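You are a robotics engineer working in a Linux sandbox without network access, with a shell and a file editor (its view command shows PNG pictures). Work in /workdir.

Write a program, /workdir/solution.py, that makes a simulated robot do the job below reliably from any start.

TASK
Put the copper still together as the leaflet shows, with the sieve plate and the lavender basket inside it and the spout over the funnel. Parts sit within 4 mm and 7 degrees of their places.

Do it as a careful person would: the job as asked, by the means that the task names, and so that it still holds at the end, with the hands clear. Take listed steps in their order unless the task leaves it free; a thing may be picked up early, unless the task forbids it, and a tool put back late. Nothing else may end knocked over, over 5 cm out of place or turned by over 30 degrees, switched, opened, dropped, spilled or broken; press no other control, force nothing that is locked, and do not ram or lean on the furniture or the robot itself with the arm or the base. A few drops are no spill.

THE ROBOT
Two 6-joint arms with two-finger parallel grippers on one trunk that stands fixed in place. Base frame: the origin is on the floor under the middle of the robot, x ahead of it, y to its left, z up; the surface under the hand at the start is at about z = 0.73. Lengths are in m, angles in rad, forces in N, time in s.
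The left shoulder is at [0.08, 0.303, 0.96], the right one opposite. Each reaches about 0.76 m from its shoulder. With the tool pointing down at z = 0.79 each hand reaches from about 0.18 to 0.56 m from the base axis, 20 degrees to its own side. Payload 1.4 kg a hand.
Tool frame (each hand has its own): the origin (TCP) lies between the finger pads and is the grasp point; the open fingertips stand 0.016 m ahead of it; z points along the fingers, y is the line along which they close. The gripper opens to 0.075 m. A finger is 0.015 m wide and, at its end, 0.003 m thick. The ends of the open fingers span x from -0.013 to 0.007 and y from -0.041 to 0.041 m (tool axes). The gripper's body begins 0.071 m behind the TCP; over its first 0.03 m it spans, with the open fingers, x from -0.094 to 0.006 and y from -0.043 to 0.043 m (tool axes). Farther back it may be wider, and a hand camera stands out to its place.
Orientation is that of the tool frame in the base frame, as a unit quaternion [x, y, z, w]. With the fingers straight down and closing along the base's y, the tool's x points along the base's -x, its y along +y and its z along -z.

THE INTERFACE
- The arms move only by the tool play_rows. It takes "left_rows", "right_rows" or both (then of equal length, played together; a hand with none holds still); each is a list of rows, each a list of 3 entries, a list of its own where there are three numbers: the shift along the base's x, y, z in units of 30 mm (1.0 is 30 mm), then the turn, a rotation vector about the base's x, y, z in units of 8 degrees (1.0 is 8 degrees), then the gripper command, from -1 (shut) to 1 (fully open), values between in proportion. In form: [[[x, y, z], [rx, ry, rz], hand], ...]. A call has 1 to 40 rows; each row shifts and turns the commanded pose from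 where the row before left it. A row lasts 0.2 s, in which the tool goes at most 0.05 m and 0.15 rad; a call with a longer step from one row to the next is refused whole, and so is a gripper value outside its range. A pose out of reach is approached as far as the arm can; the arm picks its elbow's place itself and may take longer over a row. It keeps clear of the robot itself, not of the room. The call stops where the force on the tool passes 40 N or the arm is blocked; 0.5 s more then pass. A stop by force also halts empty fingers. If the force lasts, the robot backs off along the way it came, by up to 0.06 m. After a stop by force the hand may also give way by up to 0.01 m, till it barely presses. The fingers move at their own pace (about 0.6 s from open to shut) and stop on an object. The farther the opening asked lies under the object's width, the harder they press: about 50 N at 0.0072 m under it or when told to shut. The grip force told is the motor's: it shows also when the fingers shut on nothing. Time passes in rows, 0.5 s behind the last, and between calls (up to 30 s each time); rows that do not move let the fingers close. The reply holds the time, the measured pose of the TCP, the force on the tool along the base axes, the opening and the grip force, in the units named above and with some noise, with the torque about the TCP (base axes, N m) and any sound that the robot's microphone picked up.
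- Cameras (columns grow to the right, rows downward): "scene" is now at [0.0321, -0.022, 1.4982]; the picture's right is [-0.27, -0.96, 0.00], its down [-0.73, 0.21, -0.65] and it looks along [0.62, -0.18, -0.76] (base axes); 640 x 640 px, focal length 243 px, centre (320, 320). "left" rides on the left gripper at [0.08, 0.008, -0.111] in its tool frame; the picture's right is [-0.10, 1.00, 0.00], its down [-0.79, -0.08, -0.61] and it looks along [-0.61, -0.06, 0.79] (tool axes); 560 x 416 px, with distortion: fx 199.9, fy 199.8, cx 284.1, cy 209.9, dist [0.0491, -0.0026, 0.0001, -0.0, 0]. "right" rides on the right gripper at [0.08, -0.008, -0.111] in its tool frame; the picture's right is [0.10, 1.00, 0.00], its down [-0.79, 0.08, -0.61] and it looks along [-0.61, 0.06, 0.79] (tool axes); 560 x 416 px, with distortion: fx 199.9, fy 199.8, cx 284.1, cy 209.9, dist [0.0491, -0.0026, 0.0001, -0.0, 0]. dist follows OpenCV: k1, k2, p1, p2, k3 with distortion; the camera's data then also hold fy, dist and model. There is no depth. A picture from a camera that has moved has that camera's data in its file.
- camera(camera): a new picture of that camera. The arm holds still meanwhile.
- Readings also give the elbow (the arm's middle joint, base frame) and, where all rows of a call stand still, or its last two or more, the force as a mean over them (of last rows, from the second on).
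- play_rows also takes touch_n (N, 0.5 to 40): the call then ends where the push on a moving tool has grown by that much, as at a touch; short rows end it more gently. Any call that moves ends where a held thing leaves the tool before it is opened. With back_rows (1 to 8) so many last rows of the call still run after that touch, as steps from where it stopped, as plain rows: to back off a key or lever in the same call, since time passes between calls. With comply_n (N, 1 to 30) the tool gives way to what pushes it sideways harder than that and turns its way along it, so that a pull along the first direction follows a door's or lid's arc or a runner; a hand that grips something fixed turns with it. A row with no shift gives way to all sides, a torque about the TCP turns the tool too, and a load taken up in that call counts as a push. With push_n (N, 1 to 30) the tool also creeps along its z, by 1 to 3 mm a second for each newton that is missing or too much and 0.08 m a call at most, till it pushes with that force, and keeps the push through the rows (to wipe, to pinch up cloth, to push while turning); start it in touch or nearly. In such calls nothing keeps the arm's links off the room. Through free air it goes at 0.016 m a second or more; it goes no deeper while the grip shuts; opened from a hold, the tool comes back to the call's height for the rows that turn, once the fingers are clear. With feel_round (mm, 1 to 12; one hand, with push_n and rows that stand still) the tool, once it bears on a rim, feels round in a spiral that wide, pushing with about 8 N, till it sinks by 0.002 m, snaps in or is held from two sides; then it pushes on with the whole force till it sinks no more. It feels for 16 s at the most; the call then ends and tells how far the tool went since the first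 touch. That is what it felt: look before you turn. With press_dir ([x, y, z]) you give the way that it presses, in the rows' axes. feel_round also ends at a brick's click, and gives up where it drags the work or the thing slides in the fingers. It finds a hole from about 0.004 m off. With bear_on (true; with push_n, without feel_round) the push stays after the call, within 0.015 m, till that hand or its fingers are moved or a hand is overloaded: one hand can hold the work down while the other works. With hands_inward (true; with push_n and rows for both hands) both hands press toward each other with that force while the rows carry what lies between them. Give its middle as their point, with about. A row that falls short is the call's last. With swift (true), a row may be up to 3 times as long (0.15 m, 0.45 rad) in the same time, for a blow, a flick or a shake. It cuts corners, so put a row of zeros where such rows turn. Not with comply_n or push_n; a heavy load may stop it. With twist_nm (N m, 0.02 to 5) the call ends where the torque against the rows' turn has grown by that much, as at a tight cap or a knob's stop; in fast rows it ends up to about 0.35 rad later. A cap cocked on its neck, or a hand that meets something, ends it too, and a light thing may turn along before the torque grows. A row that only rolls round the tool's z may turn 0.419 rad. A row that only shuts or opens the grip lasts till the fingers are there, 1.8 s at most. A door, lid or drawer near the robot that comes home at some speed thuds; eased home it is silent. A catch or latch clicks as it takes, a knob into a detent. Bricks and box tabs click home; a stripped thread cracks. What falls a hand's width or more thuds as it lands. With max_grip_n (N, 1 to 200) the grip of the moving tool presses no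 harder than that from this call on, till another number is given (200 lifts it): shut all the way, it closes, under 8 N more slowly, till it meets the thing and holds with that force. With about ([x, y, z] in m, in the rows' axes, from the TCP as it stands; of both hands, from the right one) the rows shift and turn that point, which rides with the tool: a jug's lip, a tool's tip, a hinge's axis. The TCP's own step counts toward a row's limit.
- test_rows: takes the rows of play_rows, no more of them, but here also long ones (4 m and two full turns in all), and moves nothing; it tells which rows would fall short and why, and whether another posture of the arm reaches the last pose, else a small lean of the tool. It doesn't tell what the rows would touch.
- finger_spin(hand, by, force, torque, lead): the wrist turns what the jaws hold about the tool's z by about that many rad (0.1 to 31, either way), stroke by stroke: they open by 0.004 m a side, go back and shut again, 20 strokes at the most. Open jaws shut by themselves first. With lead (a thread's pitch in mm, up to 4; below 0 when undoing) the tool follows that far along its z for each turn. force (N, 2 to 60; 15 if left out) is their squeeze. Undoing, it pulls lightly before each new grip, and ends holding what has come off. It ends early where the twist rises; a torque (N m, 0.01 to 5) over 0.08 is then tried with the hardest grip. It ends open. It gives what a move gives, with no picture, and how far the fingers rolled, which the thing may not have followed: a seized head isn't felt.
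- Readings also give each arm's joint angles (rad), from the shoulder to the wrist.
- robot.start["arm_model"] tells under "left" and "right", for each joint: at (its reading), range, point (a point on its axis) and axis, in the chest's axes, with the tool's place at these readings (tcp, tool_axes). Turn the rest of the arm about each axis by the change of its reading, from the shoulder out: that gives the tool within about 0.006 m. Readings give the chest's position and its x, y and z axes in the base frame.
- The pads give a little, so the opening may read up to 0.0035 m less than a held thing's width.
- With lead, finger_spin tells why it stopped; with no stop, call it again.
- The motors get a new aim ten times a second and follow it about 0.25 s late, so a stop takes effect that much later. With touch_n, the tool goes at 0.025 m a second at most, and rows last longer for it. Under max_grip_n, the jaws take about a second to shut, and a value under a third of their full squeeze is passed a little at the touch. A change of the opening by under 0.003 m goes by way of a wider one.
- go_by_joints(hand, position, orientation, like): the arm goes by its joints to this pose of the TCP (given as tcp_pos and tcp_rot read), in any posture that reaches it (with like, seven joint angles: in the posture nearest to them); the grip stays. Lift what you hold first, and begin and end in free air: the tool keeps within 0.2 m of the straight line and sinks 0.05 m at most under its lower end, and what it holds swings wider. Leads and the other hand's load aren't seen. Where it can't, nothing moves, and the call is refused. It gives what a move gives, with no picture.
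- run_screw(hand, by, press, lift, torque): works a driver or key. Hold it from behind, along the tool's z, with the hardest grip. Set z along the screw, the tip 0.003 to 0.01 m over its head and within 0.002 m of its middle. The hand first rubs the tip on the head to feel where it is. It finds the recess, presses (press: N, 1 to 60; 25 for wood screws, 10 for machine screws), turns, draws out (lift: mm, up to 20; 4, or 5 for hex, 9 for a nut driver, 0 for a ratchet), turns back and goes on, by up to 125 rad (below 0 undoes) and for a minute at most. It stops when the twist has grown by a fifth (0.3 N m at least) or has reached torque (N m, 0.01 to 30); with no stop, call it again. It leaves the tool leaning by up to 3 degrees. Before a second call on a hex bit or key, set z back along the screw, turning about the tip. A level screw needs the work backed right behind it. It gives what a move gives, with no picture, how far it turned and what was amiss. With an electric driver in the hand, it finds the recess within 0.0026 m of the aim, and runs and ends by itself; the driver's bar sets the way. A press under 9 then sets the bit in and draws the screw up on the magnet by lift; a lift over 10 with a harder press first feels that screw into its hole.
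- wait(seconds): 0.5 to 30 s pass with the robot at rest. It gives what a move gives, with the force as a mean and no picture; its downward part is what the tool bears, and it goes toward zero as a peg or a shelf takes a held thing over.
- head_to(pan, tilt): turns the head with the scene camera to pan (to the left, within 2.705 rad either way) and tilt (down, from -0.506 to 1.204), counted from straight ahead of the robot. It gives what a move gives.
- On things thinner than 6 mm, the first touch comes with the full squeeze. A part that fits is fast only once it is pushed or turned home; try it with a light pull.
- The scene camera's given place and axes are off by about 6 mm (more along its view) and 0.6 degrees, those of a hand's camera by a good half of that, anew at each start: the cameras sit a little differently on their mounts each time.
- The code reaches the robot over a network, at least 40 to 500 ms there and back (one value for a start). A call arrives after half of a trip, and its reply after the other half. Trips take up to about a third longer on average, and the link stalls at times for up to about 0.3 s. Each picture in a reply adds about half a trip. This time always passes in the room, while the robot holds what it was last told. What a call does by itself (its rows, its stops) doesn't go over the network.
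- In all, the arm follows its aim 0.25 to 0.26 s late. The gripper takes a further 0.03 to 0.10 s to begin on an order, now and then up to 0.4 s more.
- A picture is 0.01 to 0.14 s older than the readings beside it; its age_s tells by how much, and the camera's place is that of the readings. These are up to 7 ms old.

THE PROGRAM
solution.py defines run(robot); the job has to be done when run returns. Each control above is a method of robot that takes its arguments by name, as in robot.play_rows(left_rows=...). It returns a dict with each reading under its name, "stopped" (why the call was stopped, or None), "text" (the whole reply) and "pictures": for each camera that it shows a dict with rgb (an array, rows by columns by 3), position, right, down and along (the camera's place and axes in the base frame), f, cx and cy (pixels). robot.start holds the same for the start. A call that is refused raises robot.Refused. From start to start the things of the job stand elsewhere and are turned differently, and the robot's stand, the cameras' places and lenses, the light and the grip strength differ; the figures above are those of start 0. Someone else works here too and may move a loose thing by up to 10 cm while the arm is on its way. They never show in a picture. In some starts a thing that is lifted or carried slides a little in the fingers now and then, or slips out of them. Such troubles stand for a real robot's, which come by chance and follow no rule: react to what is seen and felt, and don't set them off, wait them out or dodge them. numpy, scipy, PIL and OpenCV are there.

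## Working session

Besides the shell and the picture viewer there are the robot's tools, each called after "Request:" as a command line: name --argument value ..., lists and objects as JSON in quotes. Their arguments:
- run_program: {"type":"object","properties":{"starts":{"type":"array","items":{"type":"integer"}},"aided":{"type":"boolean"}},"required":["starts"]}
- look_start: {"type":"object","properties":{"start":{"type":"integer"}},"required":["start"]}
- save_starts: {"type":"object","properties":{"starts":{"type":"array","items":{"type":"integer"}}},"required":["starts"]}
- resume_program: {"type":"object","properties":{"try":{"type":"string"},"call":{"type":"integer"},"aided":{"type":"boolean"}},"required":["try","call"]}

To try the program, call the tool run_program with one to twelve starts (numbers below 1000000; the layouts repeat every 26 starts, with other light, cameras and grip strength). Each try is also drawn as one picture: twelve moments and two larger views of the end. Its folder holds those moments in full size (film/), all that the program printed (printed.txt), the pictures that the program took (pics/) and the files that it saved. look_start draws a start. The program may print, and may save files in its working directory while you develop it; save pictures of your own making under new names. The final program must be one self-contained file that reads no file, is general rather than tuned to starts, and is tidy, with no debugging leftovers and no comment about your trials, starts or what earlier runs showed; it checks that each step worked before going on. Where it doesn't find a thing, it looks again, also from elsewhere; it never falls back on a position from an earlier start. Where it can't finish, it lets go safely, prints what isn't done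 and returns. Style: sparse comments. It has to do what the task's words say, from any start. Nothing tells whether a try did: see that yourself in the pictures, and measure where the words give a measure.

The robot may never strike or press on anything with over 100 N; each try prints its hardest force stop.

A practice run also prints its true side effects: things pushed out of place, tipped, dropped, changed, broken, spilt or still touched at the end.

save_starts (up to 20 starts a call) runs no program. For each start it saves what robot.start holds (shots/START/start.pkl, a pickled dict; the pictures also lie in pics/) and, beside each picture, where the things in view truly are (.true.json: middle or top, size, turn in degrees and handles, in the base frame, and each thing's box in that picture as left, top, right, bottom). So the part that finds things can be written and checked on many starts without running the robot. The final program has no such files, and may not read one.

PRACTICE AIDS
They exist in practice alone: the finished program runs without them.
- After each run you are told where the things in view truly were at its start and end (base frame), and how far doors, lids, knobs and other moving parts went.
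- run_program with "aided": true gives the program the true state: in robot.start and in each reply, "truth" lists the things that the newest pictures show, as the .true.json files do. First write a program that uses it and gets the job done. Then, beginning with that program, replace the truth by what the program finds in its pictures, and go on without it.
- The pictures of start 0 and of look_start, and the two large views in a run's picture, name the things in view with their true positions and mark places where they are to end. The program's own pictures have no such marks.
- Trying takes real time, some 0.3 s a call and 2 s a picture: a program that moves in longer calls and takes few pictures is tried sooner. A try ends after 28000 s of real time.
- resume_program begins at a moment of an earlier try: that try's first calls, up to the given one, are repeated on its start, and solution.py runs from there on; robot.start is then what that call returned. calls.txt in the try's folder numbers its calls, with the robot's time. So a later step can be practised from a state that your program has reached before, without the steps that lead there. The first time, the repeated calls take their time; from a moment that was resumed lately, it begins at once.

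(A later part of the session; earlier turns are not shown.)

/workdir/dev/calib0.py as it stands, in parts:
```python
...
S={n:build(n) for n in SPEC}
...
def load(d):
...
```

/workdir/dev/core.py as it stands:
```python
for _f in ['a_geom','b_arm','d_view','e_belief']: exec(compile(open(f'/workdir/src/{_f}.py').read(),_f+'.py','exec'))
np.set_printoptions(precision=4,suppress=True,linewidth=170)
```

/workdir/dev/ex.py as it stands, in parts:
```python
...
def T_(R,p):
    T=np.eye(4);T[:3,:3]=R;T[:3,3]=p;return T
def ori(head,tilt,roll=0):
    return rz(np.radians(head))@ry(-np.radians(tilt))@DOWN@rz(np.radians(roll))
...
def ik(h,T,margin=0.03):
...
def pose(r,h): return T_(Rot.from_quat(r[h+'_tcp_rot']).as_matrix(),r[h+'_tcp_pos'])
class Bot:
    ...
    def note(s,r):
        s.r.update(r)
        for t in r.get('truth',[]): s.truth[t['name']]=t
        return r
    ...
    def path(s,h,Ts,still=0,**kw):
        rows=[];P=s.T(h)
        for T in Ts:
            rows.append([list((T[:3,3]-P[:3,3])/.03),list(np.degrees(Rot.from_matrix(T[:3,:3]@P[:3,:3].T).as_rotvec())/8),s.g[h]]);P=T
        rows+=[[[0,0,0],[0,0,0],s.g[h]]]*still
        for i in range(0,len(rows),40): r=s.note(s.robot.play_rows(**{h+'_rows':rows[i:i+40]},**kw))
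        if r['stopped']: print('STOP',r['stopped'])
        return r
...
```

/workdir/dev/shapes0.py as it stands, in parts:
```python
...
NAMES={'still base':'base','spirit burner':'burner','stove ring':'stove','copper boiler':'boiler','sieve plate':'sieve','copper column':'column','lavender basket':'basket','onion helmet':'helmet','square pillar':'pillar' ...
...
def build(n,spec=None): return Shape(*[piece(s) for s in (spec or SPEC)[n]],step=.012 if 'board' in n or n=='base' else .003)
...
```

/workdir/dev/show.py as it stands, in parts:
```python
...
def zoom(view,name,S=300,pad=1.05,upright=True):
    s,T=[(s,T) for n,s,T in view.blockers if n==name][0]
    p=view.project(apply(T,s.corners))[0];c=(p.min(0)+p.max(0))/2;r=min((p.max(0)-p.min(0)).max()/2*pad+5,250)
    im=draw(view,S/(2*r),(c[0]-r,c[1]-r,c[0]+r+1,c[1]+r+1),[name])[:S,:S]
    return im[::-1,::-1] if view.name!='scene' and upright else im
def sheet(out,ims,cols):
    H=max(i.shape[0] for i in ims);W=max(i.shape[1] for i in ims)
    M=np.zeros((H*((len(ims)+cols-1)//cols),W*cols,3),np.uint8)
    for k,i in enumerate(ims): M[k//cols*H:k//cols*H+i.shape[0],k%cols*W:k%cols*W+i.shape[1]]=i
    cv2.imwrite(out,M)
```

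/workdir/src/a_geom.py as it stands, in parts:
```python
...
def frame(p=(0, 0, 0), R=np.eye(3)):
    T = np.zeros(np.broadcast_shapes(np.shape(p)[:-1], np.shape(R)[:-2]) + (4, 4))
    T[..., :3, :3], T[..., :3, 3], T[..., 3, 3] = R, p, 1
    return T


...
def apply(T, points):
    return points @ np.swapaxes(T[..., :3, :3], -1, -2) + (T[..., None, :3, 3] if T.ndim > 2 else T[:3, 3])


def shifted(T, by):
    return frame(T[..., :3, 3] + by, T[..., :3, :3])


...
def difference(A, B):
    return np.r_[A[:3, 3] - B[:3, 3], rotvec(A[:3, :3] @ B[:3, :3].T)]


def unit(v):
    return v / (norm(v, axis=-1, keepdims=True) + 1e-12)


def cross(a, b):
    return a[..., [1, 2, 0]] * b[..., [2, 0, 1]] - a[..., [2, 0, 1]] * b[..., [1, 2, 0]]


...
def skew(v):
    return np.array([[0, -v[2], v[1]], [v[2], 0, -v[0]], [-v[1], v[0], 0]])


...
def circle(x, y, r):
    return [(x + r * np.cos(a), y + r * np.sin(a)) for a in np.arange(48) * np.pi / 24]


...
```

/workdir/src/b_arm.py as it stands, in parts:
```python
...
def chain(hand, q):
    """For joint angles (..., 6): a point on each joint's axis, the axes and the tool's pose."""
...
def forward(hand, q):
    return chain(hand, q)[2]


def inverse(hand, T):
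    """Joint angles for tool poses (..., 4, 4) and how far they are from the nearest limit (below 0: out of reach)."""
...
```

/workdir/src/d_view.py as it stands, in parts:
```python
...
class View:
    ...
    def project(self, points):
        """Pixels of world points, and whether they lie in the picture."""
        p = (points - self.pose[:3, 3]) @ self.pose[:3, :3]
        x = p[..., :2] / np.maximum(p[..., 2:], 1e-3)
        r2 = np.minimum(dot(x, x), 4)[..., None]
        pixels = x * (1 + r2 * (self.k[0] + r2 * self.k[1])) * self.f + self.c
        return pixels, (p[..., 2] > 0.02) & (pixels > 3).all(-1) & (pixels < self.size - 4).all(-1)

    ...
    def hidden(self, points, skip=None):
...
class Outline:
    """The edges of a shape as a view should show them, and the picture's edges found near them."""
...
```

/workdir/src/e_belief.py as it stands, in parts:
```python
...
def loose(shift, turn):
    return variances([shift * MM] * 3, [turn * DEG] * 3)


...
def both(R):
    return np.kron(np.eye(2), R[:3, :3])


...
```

```bash
cd /workdir/dev; cat > errfit2.py <<'E'
import sys,pickle
from shapes0 import *
from calib0 import load
from scipy.optimize import least_squares
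spec,state=pickle.load(open('fit1.pkl','rb'));info=pickle.load(open('info1.pkl','rb'))
for d in state:
    V=load(d);poses=state[d][1]
    for h in HANDS:
        I=[i for i,v in enumerate(V) if v.name==h];Q=np.array([V[i].q[h] for i in I])
        C=[np.linalg.inv(info[d][i]+np.diag([1e4]*3+[1e3]*3))*3+loose(.2,.03) for i in I];W=[np.linalg.cholesky(np.linalg.inv(c)).T for c in C]
        def res(x,raw=False):
            r=[]
            for q,i,w in zip(Q,I,W):
                T=forward(h,q+x[:6]+sag(q)@x[6:10]+x[16:22]*(q-Q.mean(0)))@MOUNT[h]@frame(x[10:13],rot(x[13:16]));e=difference(poses[i],shifted(T,x[22:25]));r.append(e if raw else w@e)
            return np.array(r) if raw else np.r_[np.ravel(r),x*20]
        for use in [list(range(16)),list(range(25))]:
            def full(y): x=np.zeros(25);x[use]=y;return x
            s=least_squares(lambda y:res(full(y)),np.zeros(len(use)),loss='soft_l1');x=full(s.x);r=res(x,True)
            print(d,h,len(I),'rms mm',(np.median(abs(r[:,:3]),0)*1.48e3).round(2),'deg',(np.median(abs(r[:,3:]),0)*1.48/DEG).round(2),'own sd',np.sqrt(np.median([np.diag(c) for c in C],0)).round(4)*1e3)
            print('    ',(x[:6]/DEG).round(2),x[6:10].round(3),(x[10:13]/MM).round(1),(x[13:16]/DEG).round(2),x[16:].round(4))
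            if len(use)==16:
                D=[]
                for q,i,e in zip(Q,I,r):
                    p,a,T=chain(h,q);S=np.vstack([cross(a,poses[i][:3,3]-p).T,a.T]);D.append(np.linalg.solve(S,e)*1e3)
                D=np.array(D);print('     joint sd',(np.median(abs(D),0)*1.48).round(1))
                if h=='right' and d=='007_start0':
                    for q,dd,c in list(zip(Q,D,C))[:60:2]: print(q.round(2),dd.round(1),(np.sqrt(np.diag(c))[:3].max()*1e3).round(1))
E
python3 errfit2.py
cat > ov.py <<'E'
import sys,pickle
from shapes0 import *
from show import *
from calib0 import load
spec,state=pickle.load(open(sys.argv[1],'rb'));S={n:build(n,spec) for n in spec};ims=[];Vs={d:load(d) for d in state}
for n in sys.argv[3].split(','):
    for d,V in Vs.items():
        for v,p in zip(V,state[d][1]):
            if NAMES.get(v.tag)==n and n in state[d][2]:
                v.pose=p;v.blockers=[(m,S[m],T) for m,T in state[d][2].items()];ims.append(zoom(v,n,int(sys.argv[2])))
    ims=ims[:len(ims)//10*10] if len(ims)%10==0 else ims+[ims[0]*0]*(10-len(ims)%10)
ims=[m for k,m in enumerate(ims) if k%10 in (0,2,4,6,9)]
sheet('/workdir/pics/a.png',ims,5)
E
python3 ov.py fit1.pkl 380 burner,helmet,funnel,flask
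```

```text
007_start0 left 16 rms mm [2.01 3.43 0.55] deg [0.41 0.15 0.1 ] own sd [0.2 0.2 0.2 0.9 1.1 0.8]
     [-0.82 -0.54 -0.78  1.68  3.18  0.39] [ 0.019 -0.027  0.157 -0.045] [-0.9 -3.6 -2.3] [-0.1   0.36 -0.21] [0. 0. 0. 0. 0. 0. 0. 0. 0.]
     joint sd [ 6.  12.4 18.2 17.9  4.2  9.6]
007_start0 left 16 rms mm [0.41 0.74 0.71] deg [0.25 0.08 0.12] own sd [0.2 0.2 0.2 0.9 1.1 0.8]
     [-0.43 -1.66  0.62  1.35  3.18  0.24] [ 0.014  0.017 -0.021 -0.073] [-0.1 -2.4 -3. ] [-0.25  0.08 -0.25] [-0.0007 -0.003  -0.0082 -0.0148  0.0014  0.0014  0.0059 -0.0064 -0.0022]
007_start0 right 61 rms mm [2.11 2.66 0.93] deg [0.41 0.26 0.14] own sd [0.3 0.2 0.3 0.9 1.1 0.9]
     [ 0.68 -1.61  1.27 -2.57 -1.    1.15] [ 0.009  0.025  0.055 -0.05 ] [0.5 1.5 0.8] [-0.4   0.13 -1.39] [0. 0. 0. 0. 0. 0. 0. 0. 0.]
     joint sd [10.   7.  11.3  7.3 11.   6.8]
[-0.11 -0.31  2.04  1.21  0.    0.01] [  6.2  -6.8 -10.8  16.3   6.   -5.5] 0.6
[-0.73  0.59  2.08 -0.34 -0.72 -0.44] [ 12.8   4.8  28.5 -36.  -62.9 -39.8] 0.4
[-0.87  0.55  2.2  -0.4   0.42  0.69] [-11.1   4.8   1.7   2.8   9.4   0.8] 0.3
[-0.63  0.65  1.8  -0.2  -0.54 -0.43] [  16.4 -122.1  379.9 -519.8   44.9  181.8] 1.2
[-0.58  0.79  1.19  0.77 -0.58 -1.28] [-14.4 -19.3  39.3 -26.1  18.2  10.6] 0.8
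[-0.61  0.57  2.   -0.48 -0.29  0.1 ] [-11.   -0.    2.3   4.9  11.1  -5.2] 0.5
[-0.22  0.83  1.26  0.36 -0.56 -0.45] [ -5.9 -14.8  23.9 -10.5   9.1  -1.9] 0.2
[-0.26  0.59  2.2  -0.94 -0.45 -0.18] [-1.9 -3.3  6.4  0.7  1.7 -3.8] 0.3
[-0.11  0.67  1.81 -0.03 -1.19 -0.71] [  1.6  -5.3   1.5  23.1   4.6 -15.5] 0.4
[-0.34  0.53  1.74  0.14  0.01  0.02] [-6.9 -6.8  7.6 -2.2  8.4 -0.6] 0.4
[-0.39  0.86  1.03  1.13  0.36  1.3 ] [ -1.1 -17.4  34.5 -14.    3.6   3.8] 0.3
[-0.54  0.65  1.7   0.95  0.78  1.6 ] [-3.9 -6.7 15.1 -7.3  3.8  8.4] 0.2
[-0.36  0.45  1.98  0.78 -0.71 -1.82] [-5.2 -8.  11.1 -7.4  8.8  5.6] 0.3
[-0.05  1.01  1.25  0.05 -0.19  0.04] [-4.1 -9.9 13.  -1.6 10.3 -1.3] 0.7
[-0.1   0.97  0.98  0.9   0.33  1.11] [  3.2 -18.4  34.4 -15.4  -2.2  -1.7] 0.6
[-0.1   0.85  1.6  -0.35 -0.04  0.07] [ 0.  -5.7  7.1 -1.  -1.7 -3.5] 0.4
[-0.15  0.25  2.74 -0.72  0.3   0.02] [ 3.9 -1.2  1.2 -0.9 -3.5 -4.9] 0.2
[-0.24  0.26  2.52  0.12  0.82  1.28] [ 10.9  -5.    8.4 -13.   -1.2 -11.6] 0.4
[-0.07  0.41  2.34 -0.43  0.6   0.63] [ 6.8 -1.8  1.  -1.3 -7.4 -3.1] 0.3
[0.13 0.79 1.22 1.18 0.28 1.86] [  8.3 -12.5  22.9 -14.9  -5.1  -6.4] 0.5
[ 0.37  0.39  2.5  -0.74 -0.3   0.01] [ 11.5   2.7  -8.7   9.3 -12.2  -3. ] 0.3
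[ 0.27  0.35  2.47 -0.43  0.29  0.3 ] [ 13.3   3.2  -8.2   2.7 -12.2  -6.1] 0.3
[ 0.51  0.59  1.94  0.66 -0.89 -1.46] [  6.1   4.2  -8.4  10.6  -1.9 -10.5] 0.2
[ 0.47  0.63  1.86  0.47 -0.61 -1.28] [ 3.9  2.  -4.   0.9 -2.5 -4.6] 0.2
[0.32 0.69 1.69 0.89 0.84 1.83] [ 12.   -5.7   7.6 -19.8  -6.  -14.1] 0.3
[ 0.56  0.55  2.17 -0.32 -0.46 -0.68] [  9.1   6.5 -10.7   4.2  -8.7  -1.6] 0.2
[ 0.68  0.81  1.46  0.87 -0.67 -1.48] [ 4.5  4.7 -7.   2.  -4.4 -5.6] 0.2
[ 0.88  0.48  2.36 -0.64 -0.65 -0.33] [ 11.8  13.4 -21.2  12.5 -17.4   0.6] 0.3
[ 0.41  0.8   1.72 -0.37  0.78  0.74] [  9.5   2.2  -5.3   3.7 -14.5   4.6] 0.3
[ 0.44  0.81  1.57 -0.24  0.36 -0.01] [ 7.8  2.9 -6.3 -1.1 -9.1  2.7] 0.2
007_start0 right 61 rms mm [0.45 0.95 0.86] deg [0.45 0.15 0.11] own sd [0.3 0.2 0.3 0.9 1.1 0.9]
     [ 0.26 -1.58  1.21 -2.15 -1.02  1.34] [ 0.015 -0.009  0.048  0.001] [0.1 2.  1.1] [-0.45  0.44 -1.31] [ 0.0015 -0.0096 -0.0075 -0.0044 -0.0049  0.0009 -0.0036  0.0043 -0.0015]
007_start16 left 36 rms mm [1.5  2.06 0.71] deg [0.35 0.17 0.1 ] own sd [0.2 0.2 0.3 0.8 1.  0.8]
     [ 0.01  0.81 -1.79  2.73 -0.76 -3.11] [ 0.006 -0.014  0.099 -0.011] [ 4.3 -5.9 -0.4] [-0.25 -1.63  1.81] [0. 0. 0. 0. 0. 0. 0. 0. 0.]
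     joint sd [ 4.9  6.1 12.9 14.3  4.2  8.6]
007_start16 left 36 rms mm [0.53 0.51 0.63] deg [0.3  0.13 0.16] own sd [0.2 0.2 0.3 0.8 1.  0.8]
     [ 0.06  0.51 -0.45  2.26 -0.72 -3.15] [-0.025  0.044  0.003 -0.11 ] [ 4.3 -3.2 -1. ] [-0.24 -1.64  1.82] [ 0.      0.0284  0.0003 -0.0054  0.0101  0.0003  0.009  -0.0016 -0.0045]
007_start16 right 41 rms mm [0.61 1.1  0.76] deg [0.3  0.2  0.19] own sd [0.3 0.3 0.3 1.  1.1 0.8]
     [-0.45 -1.31  0.69 -1.4   0.91 -0.41] [ 0.013  0.011  0.069 -0.041] [ 1.1 -1.3  0.4] [ 0.05 -0.26  0.3 ] [0. 0. 0. 0. 0. 0. 0. 0. 0.]
     joint sd [5.1 2.9 3.  5.5 7.2 2.8]
007_start16 right 41 rms mm [0.45 1.13 0.52] deg [0.29 0.16 0.19] own sd [0.3 0.3 0.3 1.  1.1 0.8]
     [-0.25 -0.14  0.26 -1.34  0.9  -0.49] [-0.016  0.032  0.041 -0.095] [ 1.3 -0.9  0.2] [ 0.08 -0.39  0.3 ] [-0.0002  0.0224  0.0009 -0.0014  0.0057 -0.0004 -0.0001 -0.0017 -0.0005]
```

View /workdir/pics/a.png

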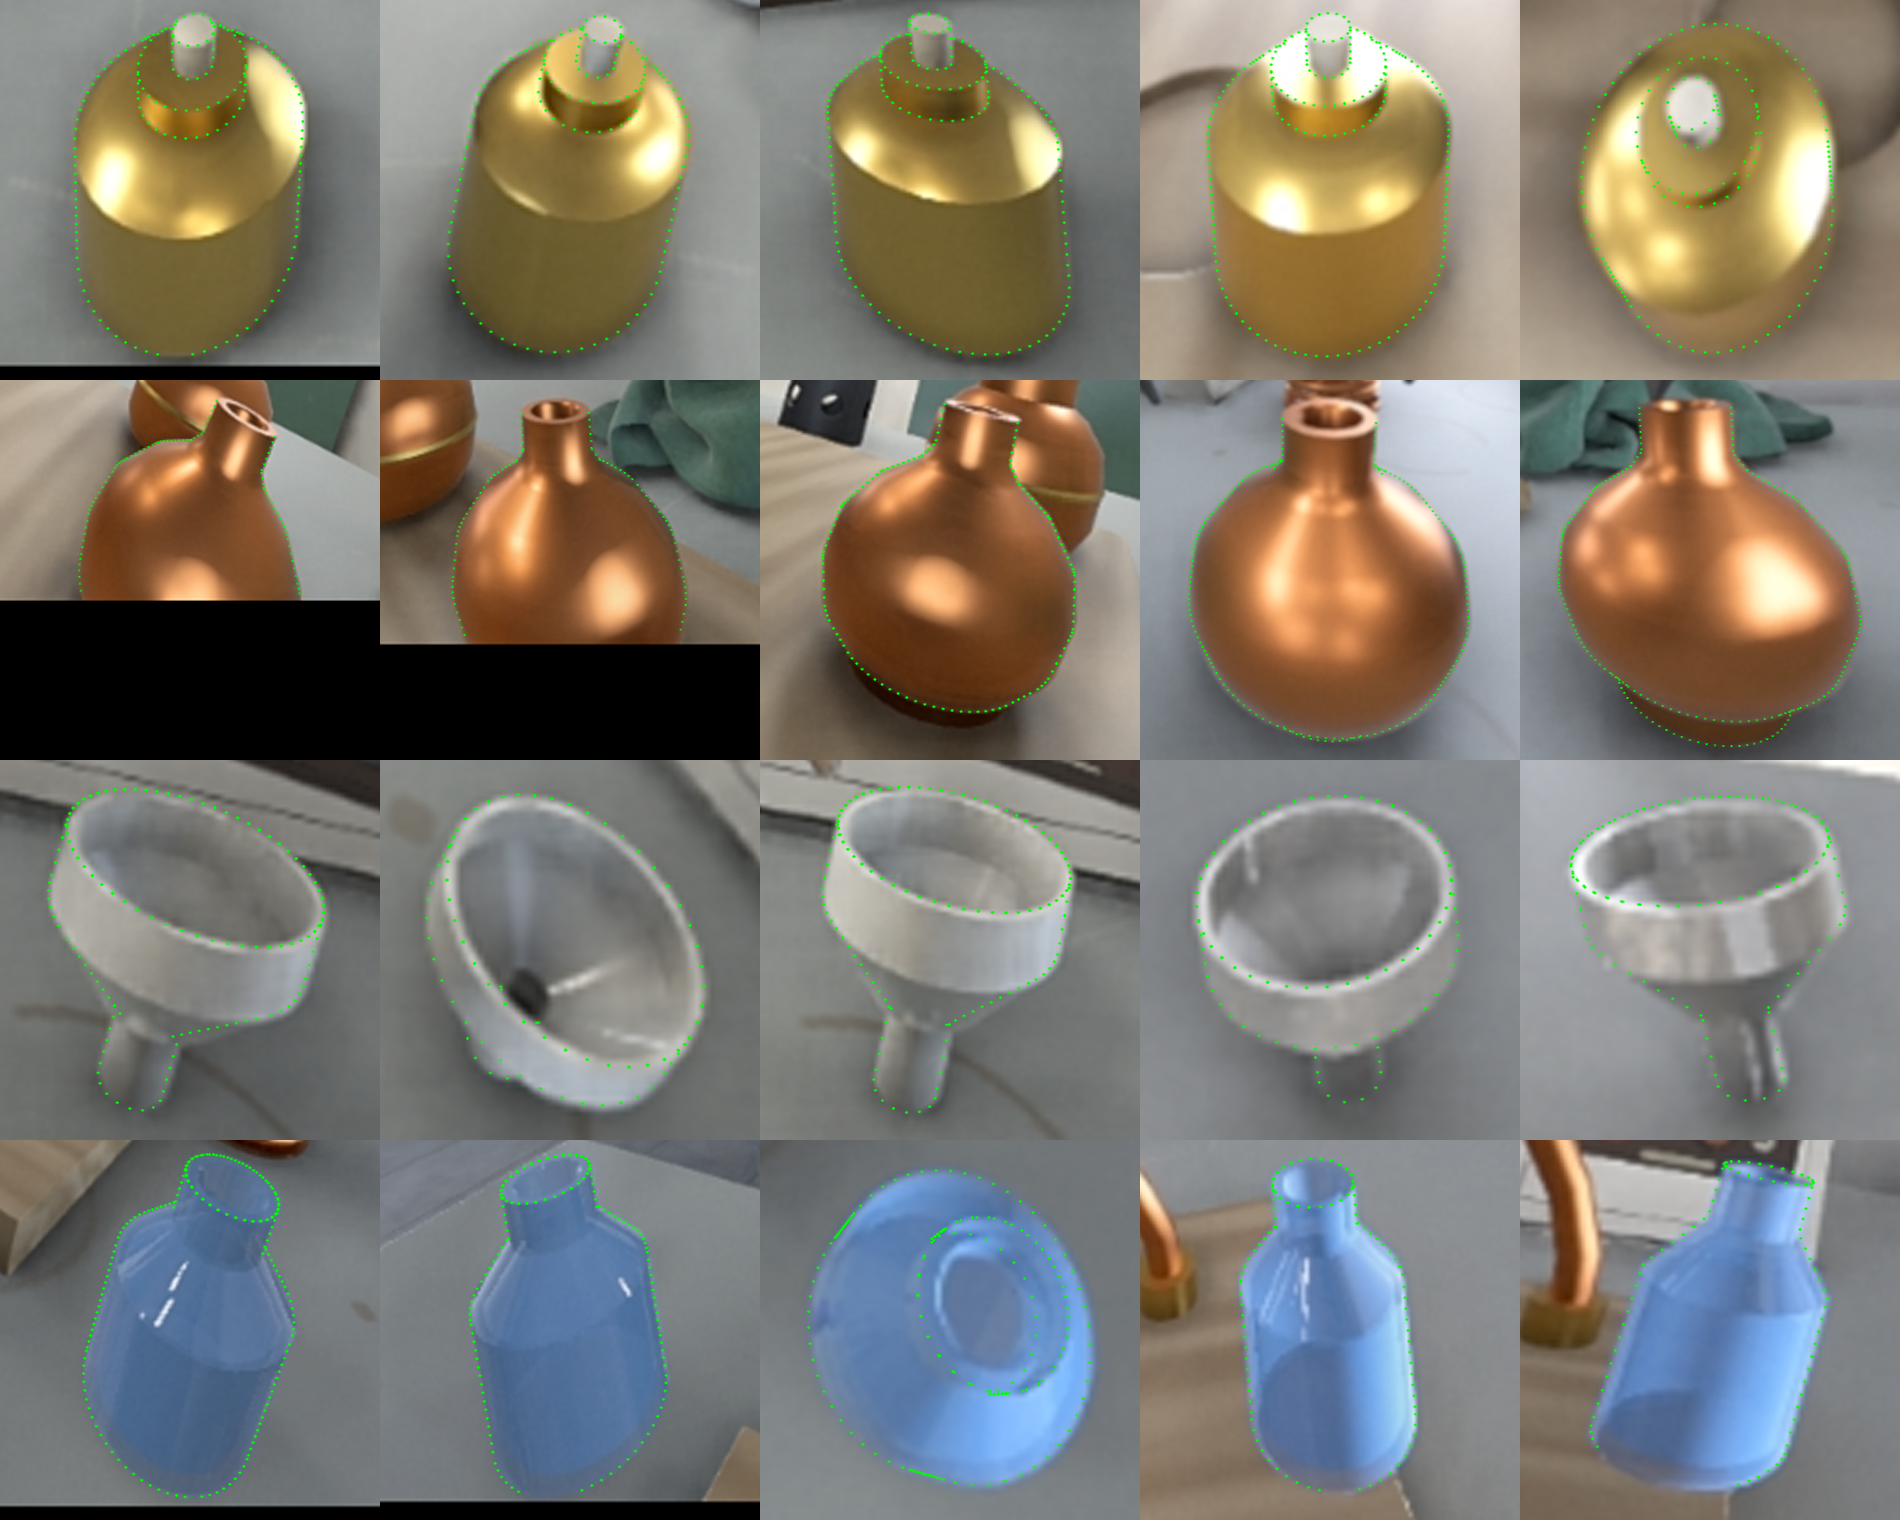

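```bash
cd /workdir/dev; cat > errfit3.py <<'E'
import sys,pickle
from shapes0 import *
from calib0 import load
spec,state=pickle.load(open('fit1.pkl','rb'));info=pickle.load(open('info1.pkl','rb'))
def gen(h,q,G):
    "pose with a twist inserted before each joint and after the last; G (7,6)"
    p,a,T=chain(h,np.zeros(6));p0,a0,_=chain(h,q)
    return p0,a0
for d in state:
    V=load(d);poses=state[d][1]
    for h in HANDS:
        I=[i for i,v in enumerate(V) if v.name==h];Q=np.array([V[i].q[h] for i in I])
        if len(I)<30: continue
        C=[np.linalg.inv(info[d][i]+np.diag([1e4]*3+[1e3]*3))*3+loose(.2,.03) for i in I];W=np.array([np.linalg.cholesky(np.linalg.inv(c)).T for c in C])
        def cols(q,qp,x0):
            p,a,T=chain(h,q+x0);Cm=T@MOUNT[h];c=Cm[:3,3];S=np.vstack([cross(a,c-p).T,a.T]);F={}
            F['off']=(S,.05);F['mount']=(both(Cm),.01);F['base']=(np.eye(6)[:,:3],.01)
            F['baserot']=(np.vstack([-skew(c-p[0]),np.eye(3)])[:,:2],.02)
            com=p[4]+T[:3,:3]@[.01,0,.06];g=cross(com-p,-Z*1.0);tq=dot(g,a)
            for j,(pt,m) in enumerate([((p[1]+p[2])/2,.6),((p[2]+p[3])/2,.5),((p[3]+p[4])/2,.3)]): tq[:j+2]+=m*dot(cross(pt-p,-Z),a)[:j+2]
            F['flex']=((S*tq)[:,1:],.3);F['sag']=(S@sag(q),.2)
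            F['gsign']=((S*np.tanh(tq/.004))[:,3:],.01)
            F['dir']=(S*np.sign(q-qp),.01);F['scale']=(S*(q-Q.mean(0)),.02)
            F['len']=(np.vstack([unit(np.array([p[2]-p[1],p[3]-p[2],p[4]-p[3],a[1]])).T,np.zeros((3,4))]),.005)
            F['sin']=(np.hstack([S*np.sin(q),S*np.cos(q)]),.02)
            ax=[]
            for j,u in ((1,unit(p[1]-p[0])),(2,unit(p[2]-p[1])),(3,unit(p[3]-p[2])),(4,unit(p[4]-p[3])),(5,a[4])):
                for w in (u,cross(u,a[j])): ax.append(np.r_[cross(w,c-p[j]),w])
            F['axes']=(np.array(ax).T,.01)
            return F,Cm,S,tq
        x0=state[d][0][h][:6]
        QP=[inverse(h,frame(np.r_[T[:2,3],max(.93,T[2,3])],T[:3,:3]))[0] for T in forward(h,Q)]
        FF=[cols(q,qp,x0) for q,qp in zip(Q,QP)];E=np.array([difference(poses[i],f[1]) for i,f in zip(I,FF)])
        base=['off','mount','base']
        for extra in [['sag'],['flex'],['flex','baserot'],['flex','gsign'],['flex','dir'],['flex','scale'],['flex','len'],['flex','sin'],['flex','axes'],['flex','dir','gsign'],['flex','dir','gsign','baserot','len','axes']]:
            use=base+extra;A=np.array([np.hstack([f[0][k][0]*f[0][k][1] for k in use]) for f in FF]);WA=W@A;WE=(W@E[...,None])[...,0];w=np.ones(len(I))
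            for it in range(8):
                x=np.linalg.solve(np.einsum('n,nij,nik->jk',w,WA,WA)+np.eye(A.shape[2]),np.einsum('n,nij,ni->j',w,WA,WE));r=WE-WA@x;w=1/(1+(r**2).mean(1)/4)
            e=E-A@x;print(d,h,extra,'chi %.2f'%np.sqrt(np.median((r**2).mean(1))),(np.median(abs(e[:,:3]),0)*1.48e3).round(2),(np.median(abs(e[:,3:]),0)*1.48/DEG).round(2))
            if extra[-1] in('gsign','baserot') and len(extra)<4 or len(extra)>4:
                k0=0
                for k in use:
                    n=FF[0][0][k][0].shape[1]
                    if k not in('off','mount'): print('      ',k,(x[k0:k0+n]*FF[0][0][k][1]*1e3).round(1),end='')
                    k0+=n
                print()
E
python3 errfit3.py
```

```text
007_start0 right ['sag'] chi 3.50 [0.57 0.96 0.77] [0.37 0.2  0.13]
007_start0 right ['flex'] chi 3.40 [0.53 0.98 0.77] [0.37 0.19 0.13]
007_start0 right ['flex', 'baserot'] chi 1.64 [0.51 0.76 0.26] [0.06 0.06 0.12]
       base [-6.5  3.7 -1.9]       flex [ 13.    8.   57.  129.3  76.1]       baserot [  2.9 -14.8]
007_start0 right ['flex', 'gsign'] chi 3.42 [0.49 0.96 0.76] [0.36 0.19 0.13]
       base [-4.4  4.1 -1.7]       flex [  16.4    9.9   57.8   70.3 -104.5]       gsign [0.3 1.1 1.6]
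007_start0 right ['flex', 'dir'] chi 3.38 [0.5  0.95 0.69] [0.38 0.18 0.13]
007_start0 right ['flex', 'scale'] chi 3.25 [0.59 0.96 0.66] [0.38 0.2  0.13]
007_start0 right ['flex', 'len'] chi 3.47 [0.39 1.05 0.75] [0.38 0.18 0.14]
007_start0 right ['flex', 'sin'] chi 3.46 [0.43 0.84 0.75] [0.42 0.21 0.12]
007_start0 right ['flex', 'axes'] chi 3.49 [0.49 0.81 0.7 ] [0.39 0.18 0.13]
007_start0 right ['flex', 'dir', 'gsign'] chi 3.40 [0.47 0.95 0.71] [0.4  0.18 0.12]
       base [-4.4  4.1 -1.5]       flex [  14.7   13.1   56.2   77.5 -101.1]       dir [-0.2 -0.7  1.6  0.2  0.4  0.3]       gsign [0.2 0.7 1.8]
007_start0 right ['flex', 'dir', 'gsign', 'baserot', 'len', 'axes'] chi 1.47 [0.41 0.81 0.28] [0.05 0.06 0.12]
       base [-6.4  3.8 -1.2]       flex [ 10.9   6.7  55.8 105.   65.4]       dir [ 0.3 -0.3  0.6  0.2  0.1  0.1]       gsign [0.7 1.5 0.2]       baserot [  2.8 -14.7]       len [-0.3 -0.3 -0.3 -1.1]       axes [-0.8 -0.1 -0.4 -1.2  0.6 -0.5  0.8  0.4 -0.1 -1.1]
007_start16 left ['sag'] chi 2.99 [0.55 0.73 0.58] [0.33 0.16 0.13]
007_start16 left ['flex'] chi 2.79 [0.54 0.66 0.65] [0.35 0.1  0.12]
007_start16 left ['flex', 'baserot'] chi 1.70 [0.46 0.58 0.41] [0.08 0.12 0.14]
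       base [ 6.6 -1.4 -4.7]       flex [  9.5   9.3  67.1  96.  215.2]       baserot [  2.7 -19.8]
007_start16 left ['flex', 'gsign'] chi 2.87 [0.5  0.71 0.61] [0.36 0.1  0.12]
       base [ 9.2 -1.4 -5.1]       flex [20.3 -2.6 49.8 64.2 20.1]       gsign [ 1.6 -1.4  0.9]
007_start16 left ['flex', 'dir'] chi 2.83 [0.46 0.69 0.57] [0.35 0.08 0.12]
007_start16 left ['flex', 'scale'] chi 2.85 [0.29 0.76 0.81] [0.32 0.15 0.13]
007_start16 left ['flex', 'len'] chi 2.88 [0.46 0.71 0.5 ] [0.35 0.11 0.12]
007_start16 left ['flex', 'sin'] chi 2.74 [0.37 0.66 0.82] [0.35 0.13 0.15]
007_start16 left ['flex', 'axes'] chi 3.02 [0.55 0.73 0.6 ] [0.32 0.1  0.13]
007_start16 left ['flex', 'dir', 'gsign'] chi 2.74 [0.44 0.69 0.6 ] [0.34 0.08 0.12]
       base [ 9.2 -1.4 -5.3]       flex [20.5 -2.  45.3 48.3 16.1]       dir [-0.2 -8.2 11.2  6.1  0.3 -0.3]       gsign [ 1.7 -1.3  1. ]
007_start16 left ['flex', 'dir', 'gsign', 'baserot', 'len', 'axes'] chi 1.34 [0.25 0.58 0.35] [0.09 0.05 0.11]
       base [ 6.2 -2.1 -5.2]       flex [ 11.3  -1.5  41.7 134.7  44.6]       dir [ 0.1 -3.1  0.1 -2.2 -0.3 -0.1]       gsign [ 1.3 -0.3  1.6]       baserot [  3.1 -20.9]       len [-0.7 -0.2 -1.5 -0.7]       axes [-2.3  0.2 -0.7 -1.5  1.3 -1.   1.  -3.9 -0.1 -1.6]
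007_start16 right ['sag'] chi 2.73 [0.56 1.07 0.49] [0.28 0.19 0.19]
007_start16 right ['flex'] chi 2.75 [0.61 1.09 0.5 ] [0.3  0.2  0.17]
007_start16 right ['flex', 'baserot'] chi 2.14 [0.46 0.84 0.35] [0.06 0.09 0.17]
       base [-2.  -1.6 -1.1]       flex [  11.5    5.2   61.3  126.4 -100.8]       baserot [ -2.7 -12.8]
007_start16 right ['flex', 'gsign'] chi 2.55 [0.52 1.   0.55] [0.25 0.17 0.15]
       base [-0.3 -1.8 -0.8]       flex [ 18.2   0.6  54.8  -1.8 -13.7]       gsign [ 1.9  3.3 -4.1]
007_start16 right ['flex', 'dir'] chi 2.80 [0.53 1.07 0.53] [0.26 0.2  0.17]
007_start16 right ['flex', 'scale'] chi 2.62 [0.63 1.11 0.46] [0.3  0.19 0.17]
007_start16 right ['flex', 'len'] chi 2.67 [0.51 1.06 0.49] [0.28 0.19 0.17]
007_start16 right ['flex', 'sin'] chi 2.45 [0.38 0.94 0.43] [0.28 0.17 0.14]
007_start16 right ['flex', 'axes'] chi 2.63 [0.54 1.02 0.6 ] [0.24 0.17 0.13]
007_start16 right ['flex', 'dir', 'gsign'] chi 2.65 [0.48 0.95 0.53] [0.23 0.17 0.18]
       base [-0.3 -1.8 -0.7]       flex [ 17.3   2.1  51.5  -2.3 -24.3]       dir [-0.5  0.3  0.1 -0.5 -0.7  0.3]       gsign [ 2.   3.4 -3.8]
007_start16 right ['flex', 'dir', 'gsign', 'baserot', 'len', 'axes'] chi 1.72 [0.35 0.69 0.34] [0.06 0.09 0.14]
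       base [-2.3 -1.8 -0.5]       flex [10.6  5.1 41.1 90.2  1.3]       dir [ 0.2 -0.6 -1.8 -5.1  0.2  0.5]       gsign [ 1.4  1.4 -0.5]       baserot [ -2.2 -12.4]       len [-0.2  0.3 -1.1  0.5]       axes [ 0.6  0.  -0.9  0.1 -2.2  0.   1.4 -1.1  0.1 -1.3]
```

```bash
cd /workdir/dev; python3 - <<'E'
s=open('errfit3.py').read()
s=s[:s.index("        for extra in")]+'''        use=base+['flex','baserot'];A=np.array([np.hstack([f[0][k][0]*f[0][k][1] for k in use]) for f in FF]);Wl=np.array([np.linalg.cholesky(np.linalg.inv(c+f[2]@np.diag([2e-3,.5e-3,.5e-3,1e-3,1e-3,1e-3])**2@f[2].T)).T for c,f in zip(C,FF)]);WA=Wl@A;WE=(Wl@E[...,None])[...,0];w=np.ones(len(I))
        for it in range(8):
            x=np.linalg.solve(np.einsum('n,nij,nik->jk',w,WA,WA)+np.eye(A.shape[2]),np.einsum('n,nij,ni->j',w,WA,WE));r=WE-WA@x;w=1/(1+(r**2).mean(1)/4)
        e=E-A@x;k0=0
        for k in use:
            n=FF[0][0][k][0].shape[1];print(k,(x[k0:k0+n]*FF[0][0][k][1]*1e3).round(1),end=' ');k0+=n
        D=np.array([np.linalg.solve(f[2].T@w.T@w@f[2]+np.eye(6)/.004**2,f[2].T@w.T@w@ee) for f,w,ee in zip(FF,W,e)])*1e3
        print('\\n sd',(np.median(abs(D),0)*1.48).round(2))
        dq=np.diff(Q,axis=0,prepend=Q[:1]);print(' by direction',[(np.median(D[dq[:,j]>.02,j]).round(1),np.median(D[dq[:,j]<-.02,j]).round(1)) for j in (0,4,5)])
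        print(' '.join('%+.2f:%.1f'%(a,b) for a,b in zip(dq[:,0],D[:,0])))
        L=pickle.load(open(f'/workdir/runs/{d}/log.pkl','rb'));cr=np.array([V[i].q[h]-inverse(h,L[i]['T'][h])[0] for i in I])*1e3
        print(' creep sd',cr.std(0).round(1),'corr',[np.corrcoef(cr[:,j],D[:,j])[0,1].round(2) for j in range(6)])
'''
exec(s)
E
```

```text
off [ -7.5  29.  -17.3  -4.3  -2.7   0.1] mount [ 2.9  2.4  1.4 -3.4 -5.7 -4.9] base [-6.1  3.7 -1.9] flex [ 13.    9.9  49.6 125.7  65.5] baserot [  2.8 -14.7] 
 sd [2.6  0.59 1.1  1.5  0.99 0.82]
 by direction [(np.float64(-1.7), np.float64(1.2)), (np.float64(-0.1), np.float64(0.3)), (np.float64(-0.4), np.float64(0.1))]
+0.00:2.2 -0.81:-1.4 +0.19:7.8 -0.02:3.8 -0.11:-0.9 +0.23:-0.6 +0.01:-0.8 -0.15:2.2 +0.19:-2.3 -0.03:1.0 +0.00:-2.0 +0.16:-1.8 +0.23:-1.8 -0.24:-0.3 +0.19:0.6 +0.21:-2.1 -0.06:2.6 -0.55:0.7 +0.33:-2.0 +0.04:-0.1 -0.09:1.9 -0.01:1.4 -0.14:-0.3 -0.03:-1.1 +0.21:-0.6 -0.38:-1.9 +0.69:-1.7 +0.12:-1.7 -0.17:2.0 +0.09:1.1 -0.10:0.4 +0.17:-2.1 -0.22:-1.3 +0.23:-2.0 -0.33:3.2 +0.41:-4.8 -0.24:1.2 +0.50:-0.3 -0.30:2.0 +0.09:1.4 +0.15:0.2 -0.01:2.6 -0.10:1.4 -0.03:0.4 +0.27:-2.0 -0.28:-0.8 +0.24:-2.2 -0.03:2.4 -0.13:1.7 +0.06:-1.1 +0.18:1.0 +0.02:-2.8 +0.10:-1.9 -0.08:-2.0 +0.27:-0.4 -0.01:2.1 -0.46:1.9 +0.18:0.5 -0.16:2.1 +0.03:-2.8 -0.15:2.5
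 creep sd [1.7 1.7 3.2 3.5 1.7 2.5] corr [np.float64(-0.16), np.float64(-0.17), np.float64(-0.03), np.float64(0.12), np.float64(-0.05), np.float64(-0.18)]
off [ -0.5  -8.5  13.  -10.4  -4.3   6.2] mount [-1.1 -2.1 -1.4 -2.9 -2.1 -1.8] base [ 7.1 -1.2 -5.5] flex [  9.1  10.8  52.7 116.7  91.9] baserot [  2.8 -20.3] 
 sd [2.78 0.64 0.99 1.46 1.08 0.93]
 by direction [(np.float64(-1.9), np.float64(2.3)), (np.float64(-0.1), np.float64(0.3)), (np.float64(-0.6), np.float64(-0.0))]
+0.00:1.0 -0.63:2.8 +0.13:-2.7 -0.21:2.3 +0.17:-1.8 -0.10:2.3 +0.19:-2.6 +0.12:-2.3 -0.16:0.1 +0.18:-2.1 -0.02:1.6 +0.19:-1.9 -0.18:2.6 -0.03:3.1 +0.12:-2.2 +0.04:-1.3 -0.01:-0.9 +0.18:-0.8 -0.33:1.0 +0.40:-2.4 +0.12:-2.5 -0.21:1.4 -0.12:3.1 +0.26:-2.2 -0.40:1.6 +0.03:-3.6 +0.34:-1.1 -0.11:1.9 +0.24:-1.3 -0.23:2.6 +0.18:-1.4 +0.07:0.7 +0.14:0.3 -0.09:2.4 +0.13:0.3 -0.06:0.6
 creep sd [1.  1.2 2.1 2.2 1.4 1.4] corr [np.float64(-0.18), np.float64(-0.02), np.float64(-0.3), np.float64(-0.1), np.float64(0.13), np.float64(0.11)]
off [ 2.  22.4 -7.9 -3.5  2.3 -4.8] mount [ 0.2 -0.3 -0.1  2.  -1.9 -1.3] base [-1.8 -1.4 -1.4] flex [ 10.2   8.2  55.6 168.3 -38.4] baserot [ -2. -13.] 
 sd [3.17 0.97 1.48 1.65 1.19 0.89]
 by direction [(np.float64(-1.9), np.float64(2.3)), (np.float64(0.4), np.float64(0.5)), (np.float64(0.0), np.float64(-0.0))]
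+0.00:-0.8 -0.13:2.3 +0.02:-1.8 -0.17:2.8 +0.29:-6.3 -0.15:1.4 +0.06:-3.3 -0.08:1.1 +0.09:-2.7 +0.04:-2.1 -0.10:3.2 -0.01:3.0 +0.11:-1.2 -0.17:-0.2 -0.01:-0.5 +0.16:-1.0 +0.01:-3.1 +0.08:-1.9 +0.12:-1.5 -0.39:4.0 +0.25:-2.4 +0.15:-2.4 +0.44:-1.7 -0.23:0.0 -0.27:2.5 +0.04:-0.8 +0.04:-1.9 +0.41:-2.5 -0.20:2.2 -0.02:1.6 +0.24:-3.5 -0.10:2.9 +0.09:-2.3 -0.01:2.7 +0.21:-0.0 -0.40:2.7 +0.38:-1.3 +0.15:-0.3 -0.19:1.7 -0.17:2.3 -0.02:2.1
 creep sd [1.8 1.8 3.8 3.5 1.6 2.2] corr [np.float64(0.15), np.float64(0.02), np.float64(-0.1), np.float64(-0.14), np.float64(0.01), np.float64(0.16)]
```

```bash
cd /workdir; cat > solution.py <<'E'
import sys; sys.path.insert(0,'/workdir/dev')
from ex import *
def run(robot):
    b=Bot(robot);h='right';data=[]
    C=b.T(h).copy()
    def send(Ts,**kw):
        nonlocal C
        rows=[]
        for N in Ts:
            rows.append([list((N[:3,3]-C[:3,3])/.03),list(np.degrees(Rot.from_matrix(N[:3,:3]@C[:3,:3].T).as_rotvec())/8),1]);C=N
        r=b.note(robot.play_rows(right_rows=rows,**kw))
        if r['stopped']: print('STOP',r['stopped']);C=b.T(h).copy()
        return r
    def line(T,n,still=0,**kw):
        P=C.copy();d=T[:3,3]-P[:3,3];w=Rot.from_matrix(T[:3,:3]@P[:3,:3].T).as_rotvec()
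        return send([T_(Rot.from_rotvec(w*k/n).as_matrix()@P[:3,:3],P[:3,3]+d*k/n) for k in range(1,n+1)]+[T]*still,**kw)
    def err():
        T=b.T(h);return '%.1f'%b.r['t']+str(((T-C)[:3,3]*1e3).round(1))+str(((ik(h,T,0)-ik(h,C,0))*1e3).round(0))
    def sh(T,d): U=T.copy();U[:3,3]+=np.array(d)*1e-3;return U
    T=T_(ori(10,30),[.48,-.2,.95])
    line(T,15)
    print(err())
    for k in range(7): b.note(robot.wait(seconds=.5));print('wait',err())
    for k in range(2): b.note(robot.wait(seconds=3));print('wait',err())
    for k in range(4): send([C]);print('row',err())
    line(sh(T,[0,0,-30]),4);print('down',err())
    for k in range(4): b.note(robot.wait(seconds=.5));print('wait',err())
    for k in range(8): line(sh(C,[0,0,-2]),1);print('step',err())
    for k in range(4): line(sh(C,[0,0,-6]),6);print('slow',err())
    for k in range(5): line(sh(C,[1,0,0]),1);print('x+',err())
    for k in range(7): line(sh(C,[-1,0,0]),1);print('x-',err())
    for k in range(5): line(sh(C,[0,1,0]),1);print('y+',err())
    for k in range(7): line(sh(C,[0,-1,0]),1);print('y-',err())
    for k in range(3): send([C]*10);print('rows10',err())
E
```

```text
(no output)
```

Request:
run_program --starts '[0]' --aided true

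```text
start 0: the program ran to its end; ended at 87 s after 58 calls; force stops 0; side effects: none; picture: runs/010_start0/film.png
truly, at the start (base frame, m): still base middle [0.547, -0.224, 0.741], turned -89.0 degrees; spirit burner middle [0.412, -0.117, 0.746], turned -32.0 degrees; stove ring middle [0.446, 0.219, 0.754], turned -94.0 degrees; copper boiler middle [0.575, 0.1, 0.773], turned -95.0 degrees; sieve plate middle [0.398, -0.047, 0.751], turned 150.0 degrees; copper column middle [0.469, 0.005, 0.764], turned -95.0 degrees; lavender basket middle [0.371, -0.203, 0.749], turned -60.0 degrees; onion helmet middle [0.566, -0.004, 0.766], turned -95.0 degrees; square pillar middle [0.37, -0.443, 0.773], turned -87.0 degrees; blue receiving flask middle [0.343, -0.655, 0.754], turned -134.0 degrees; porcelain funnel middle [0.654, -0.378, 0.745], turned 126.0 degrees; cooling bucket middle [0.518, -0.496, 0.781], turned -166.0 degrees; cooling coil middle [0.465, -0.638, 0.769], turned 104.0 degrees; swan neck middle [0.591, -0.499, 0.782], turned -87.0 degrees; thermometer middle [0.348, -0.301, 0.745], turned -158.0 degrees; boiler board middle [0.479, 0.056, 0.736], turned -95.0 degrees
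truly, at the end (base frame, m): still base middle [0.547, -0.224, 0.741], turned -89.0 degrees; spirit burner middle [0.412, -0.117, 0.746], turned -32.0 degrees; stove ring middle [0.446, 0.219, 0.754], turned -94.0 degrees; copper boiler middle [0.575, 0.1, 0.773], turned -95.0 degrees; sieve plate middle [0.398, -0.047, 0.751], turned 150.0 degrees; copper column middle [0.469, 0.005, 0.764], turned -95.0 degrees; lavender basket middle [0.371, -0.203, 0.749], turned -60.0 degrees; onion helmet middle [0.566, -0.004, 0.766], turned -95.0 degrees; square pillar middle [0.37, -0.443, 0.773], turned -87.0 degrees; porcelain funnel middle [0.654, -0.378, 0.745], turned 126.0 degrees; cooling bucket middle [0.518, -0.496, 0.781], turned -166.0 degrees; swan neck middle [0.591, -0.499, 0.782], turned -87.0 degrees; thermometer middle [0.348, -0.301, 0.745], turned -158.0 degrees; boiler board middle [0.479, 0.056, 0.736], turned -95.0 degrees; cooler board middle [0.479, -0.506, 0.766], turned -87.0 degrees; green t-shirt middle [0.763, -0.006, 0.762], its own corners (two of the hem, then the upper outer ends) [[0.684, -0.01, 0.731], [0.756, -0.002, 0.731], [0.812, -0.104, 0.731], [0.708, 0.071, 0.731]], the middle of its top edge [0.847, -0.028, 0.735], 21% lying open
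 -0.3][ 1. -8. 12. -2.  3.  2.]
wait 21.5[-2.6  0.4 -0.3][ 1. -8. 12. -2.  3.  2.]
row 22.6[-2.6  0.5 -0.3][ 1. -8. 11. -2.  3.  1.]
row 23.8[-2.6  0.5 -0.3][ 1. -8. 11. -2.  3.  1.]
row 24.9[-2.6  0.5 -0.3][ 1. -8. 11. -2.  3.  1.]
row 26.1[-2.6  0.5 -0.3][ 1. -8. 11. -2.  3.  1.]
down 27.8[-0.6 -0.4  2.7][-2. -9.  2.  2.  3.  1.]
wait 29.2[-0.6  0.3  2.5][-1. -8.  2.  1.  5.  1.]
wait 30.6[-0.7  0.3  2.5][-1. -8.  3.  1.  5.  1.]
wait 32.0[-0.7  0.3  2.4][-1. -8.  3.  0.  5.  1.]
wait 33.4[-0.7  0.3  2.4][-1. -8.  3.  0.  5.  1.]
step 34.5[-1.3  1.1  3. ][ 2. -9.  0.  5.  5.  1.]
step 35.7[-0.3  0.6  2.7][ 1. -7. -0.  3.  2. -1.]
step 36.8[-0.9  1.1  2.3][ 1. -7.  1.  3.  4. -1.]
step 37.9[-0.8  1.2  3.5][ 2. -9.  0.  4.  4. -1.]
step 39.0[-0.4  1.6  3.6][ 3. -9.  0.  2.  3. -1.]
step 40.1[-0.4  0.9  4.1][  2. -10.  -1.   4.   1.  -2.]
step 41.2[-1.2  0.5  3.1][  1. -11.   3.   3.   2.  -2.]
step 42.4[-0.7  1.4  3.3][ 2. -9.  0.  3.  3. -1.]
slow 44.5[-1.   0.9  2.9][ 1. -8.  0.  5.  4. -0.]
slow 46.6[-1.   1.4  2.6][ 2. -9.  4.  0.  3. -1.]
slow 48.8[0.  0.  3.1][-1. -9.  2. -0.  2.  0.]
slow 51.0[-0.8  0.7  2.2][ 0. -7.  2.  2.  5.  0.]
x+ 52.1[-1.9  0.7  2.2][  1. -11.   7.   1.   4.  -0.]
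x+ 53.2[-2.4 -0.3  0.2][-1. -8. 10. -1.  4.  1.]
x+ 54.3[-2.9  0.4 -0.3][ 2. -8. 12. -3.  0. -1.]
x+ 55.5[-3.1  0.1 -0.7][ 2. -9. 15. -5.  1. -0.]
x+ 56.6[-2.4  0.9 -0.6][ 2. -7. 13. -7.  2. -1.]
x- 57.7[-1.5  1.1 -0.4][ 2. -4.  8. -5.  2. -1.]
x- 58.9[-0.5  1.2 -0.6][ 2. -0.  3. -4.  2. -1.]
x- 60.0[-1.1  0.7 -1.8][ 2.  2.  3. -2.  1. -1.]
x- 61.1[-0.2  0.5 -1.7][ 1.  5. -1. -0.  1.  0.]
x- 62.2[-0.5  0.5 -1.7][ 0.  4.  1. -1.  4.  0.]
x- 63.4[-1.3  0.1 -3. ][ 0.  5.  3. -0.  2.  1.]
x- 64.5[-1.2  0.3 -2.3][ 1.  3.  3. -1.  2.  0.]
y+ 65.7[-1.2 -0.6 -2.5][-2.  3.  5. -2.  3.  2.]
y+ 66.9[-1.3 -0.3 -2.7][-2.  3.  5. -3.  5.  4.]
y+ 68.1[-1.6  0.1 -2.4][-0.  2.  6. -2.  5.  3.]
y+ 69.2[-1.6 -0.9 -2.4][-3.  1.  7. -3.  6.  5.]
y+ 70.4[-1.9 -1.3 -2.3][-4. -1.  9. -3.  6.  6.]
y- 71.5[-1.4 -0.5 -1.9][-1.  0.  7. -3.  3.  4.]
y- 72.6[-1.5  0.8 -1.9][ 2.  1.  5. -3.  1.  1.]
y- 73.7[-1.2  0.8 -1.9][ 2.  2.  4. -2.  1. -1.]
y- 74.9[-1.1  1.5 -2. ][ 4.  3.  3. -2. -1. -4.]
y- 76.0[-1.   1.6 -2.7][ 4.  4.  4. -5. -1. -4.]
y- 77.2[-0.8  1.4 -2.5][ 4.  5.  2. -3. -3. -4.]
y- 78.3[-1.6  1.6 -2.5][ 5.  2.  6. -4. -3. -5.]
rows10 81.2[-1.6  1.5 -2.5][ 5.  2.  6. -4. -3. -5.]
rows10 84.1[-1.7  1.5 -2.5][ 5.  2.  7. -4. -3. -5.]
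rows10 87.0[-1.7  1.4 -2.5][ 5.  2.  7. -4. -3. -5.]
```

```bash
cd /workdir/dev; python3 ov.py fit1.pkl 380 boiler,column,coil,bucket; cp ../pics/a.png ../pics/b.png; cat > ov2.py <<'E'
import sys,pickle
from shapes0 import *
from show import *
from calib0 import load
# rectified look at a local point of a part: ov2.py fit size name:x,y,z:radius:count ...
spec,state=pickle.load(open(sys.argv[1],'rb'));S={n:build(n,spec) for n in spec};ims=[];Vs={d:load(d) for d in state};N=int(sys.argv[2])
for a in sys.argv[3:]:
    n,p,r,cnt=a.split(':');p=np.array(eval(p))*MM;r=float(r)*MM;C=[]
    for d,V in Vs.items():
        if n not in state[d][2]: continue
        for v,T in zip(V,state[d][1]):
            v.pose=T;v.blockers=[(m,S[m],T) for m,T in state[d][2].items()];P=apply(state[d][2][n],p)
            ring=P+np.r_[np.eye(3),-np.eye(3)]*r*.6
            if v.name!='scene' and v.project(ring)[1].all() and v.project(P)[0][1]<200 and not v.hidden(P[None],n)[0]: C.append((norm(P-T[:3,3]),v,P))
    C.sort(key=lambda c:c[0]);got=[]
    for k in range(int(cnt)):
        if not C: break
        i=np.argmax([min([norm(unit(P-v.pose[:3,3])-g) for g in got]+[.35])-3*dd for dd,v,P in C]);dd,v,P=C.pop(i);z=unit(P-v.pose[:3,3]);got.append(z)
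        x=unit(cross(z,Z));y=cross(z,x);u=(np.arange(N)-N/2)/N*2*r;G=P+u[None,:,None]*x+u[:,None,None]*y
        im=cv2.remap(v.rgb[...,::-1],v.project(G)[0].astype(np.float32),None,cv2.INTER_CUBIC);im=(255*(im/255)**.8).astype(np.uint8)
        o=Outline(v,S[n],dict((m,T) for m,s,T in v.blockers)[n],n,3.5);D=(o.points-v.pose[:3,3]);D=D[D@z>0];D=D/(D@z)[:,None]*dd
        for q in np.c_[D@x,D@y]/(2*r)*N+N/2:
            if abs(q).max()<2*N: cv2.circle(im,tuple(np.rint(q*8).astype(int)),5,(0,255,0),-1,cv2.LINE_AA,3)
        ims.append(im)
sheet('/workdir/pics/a.png',ims,1900//N)
E
python3 ov2.py fit1.pkl 316 base:-85,0,18:32:3 base:35,0,16:18:3 base:97,0,16:24:3 helmet:0,0,54:13:3 coil:0,0,74:13:3 swan:-60,0,84:18:3 swan:60,0,16:16:3 bucket:55,0,16:20:3 bucket:0,0,6:40:3 swan:0,0,55:80:3
```

```text
(no output)
```

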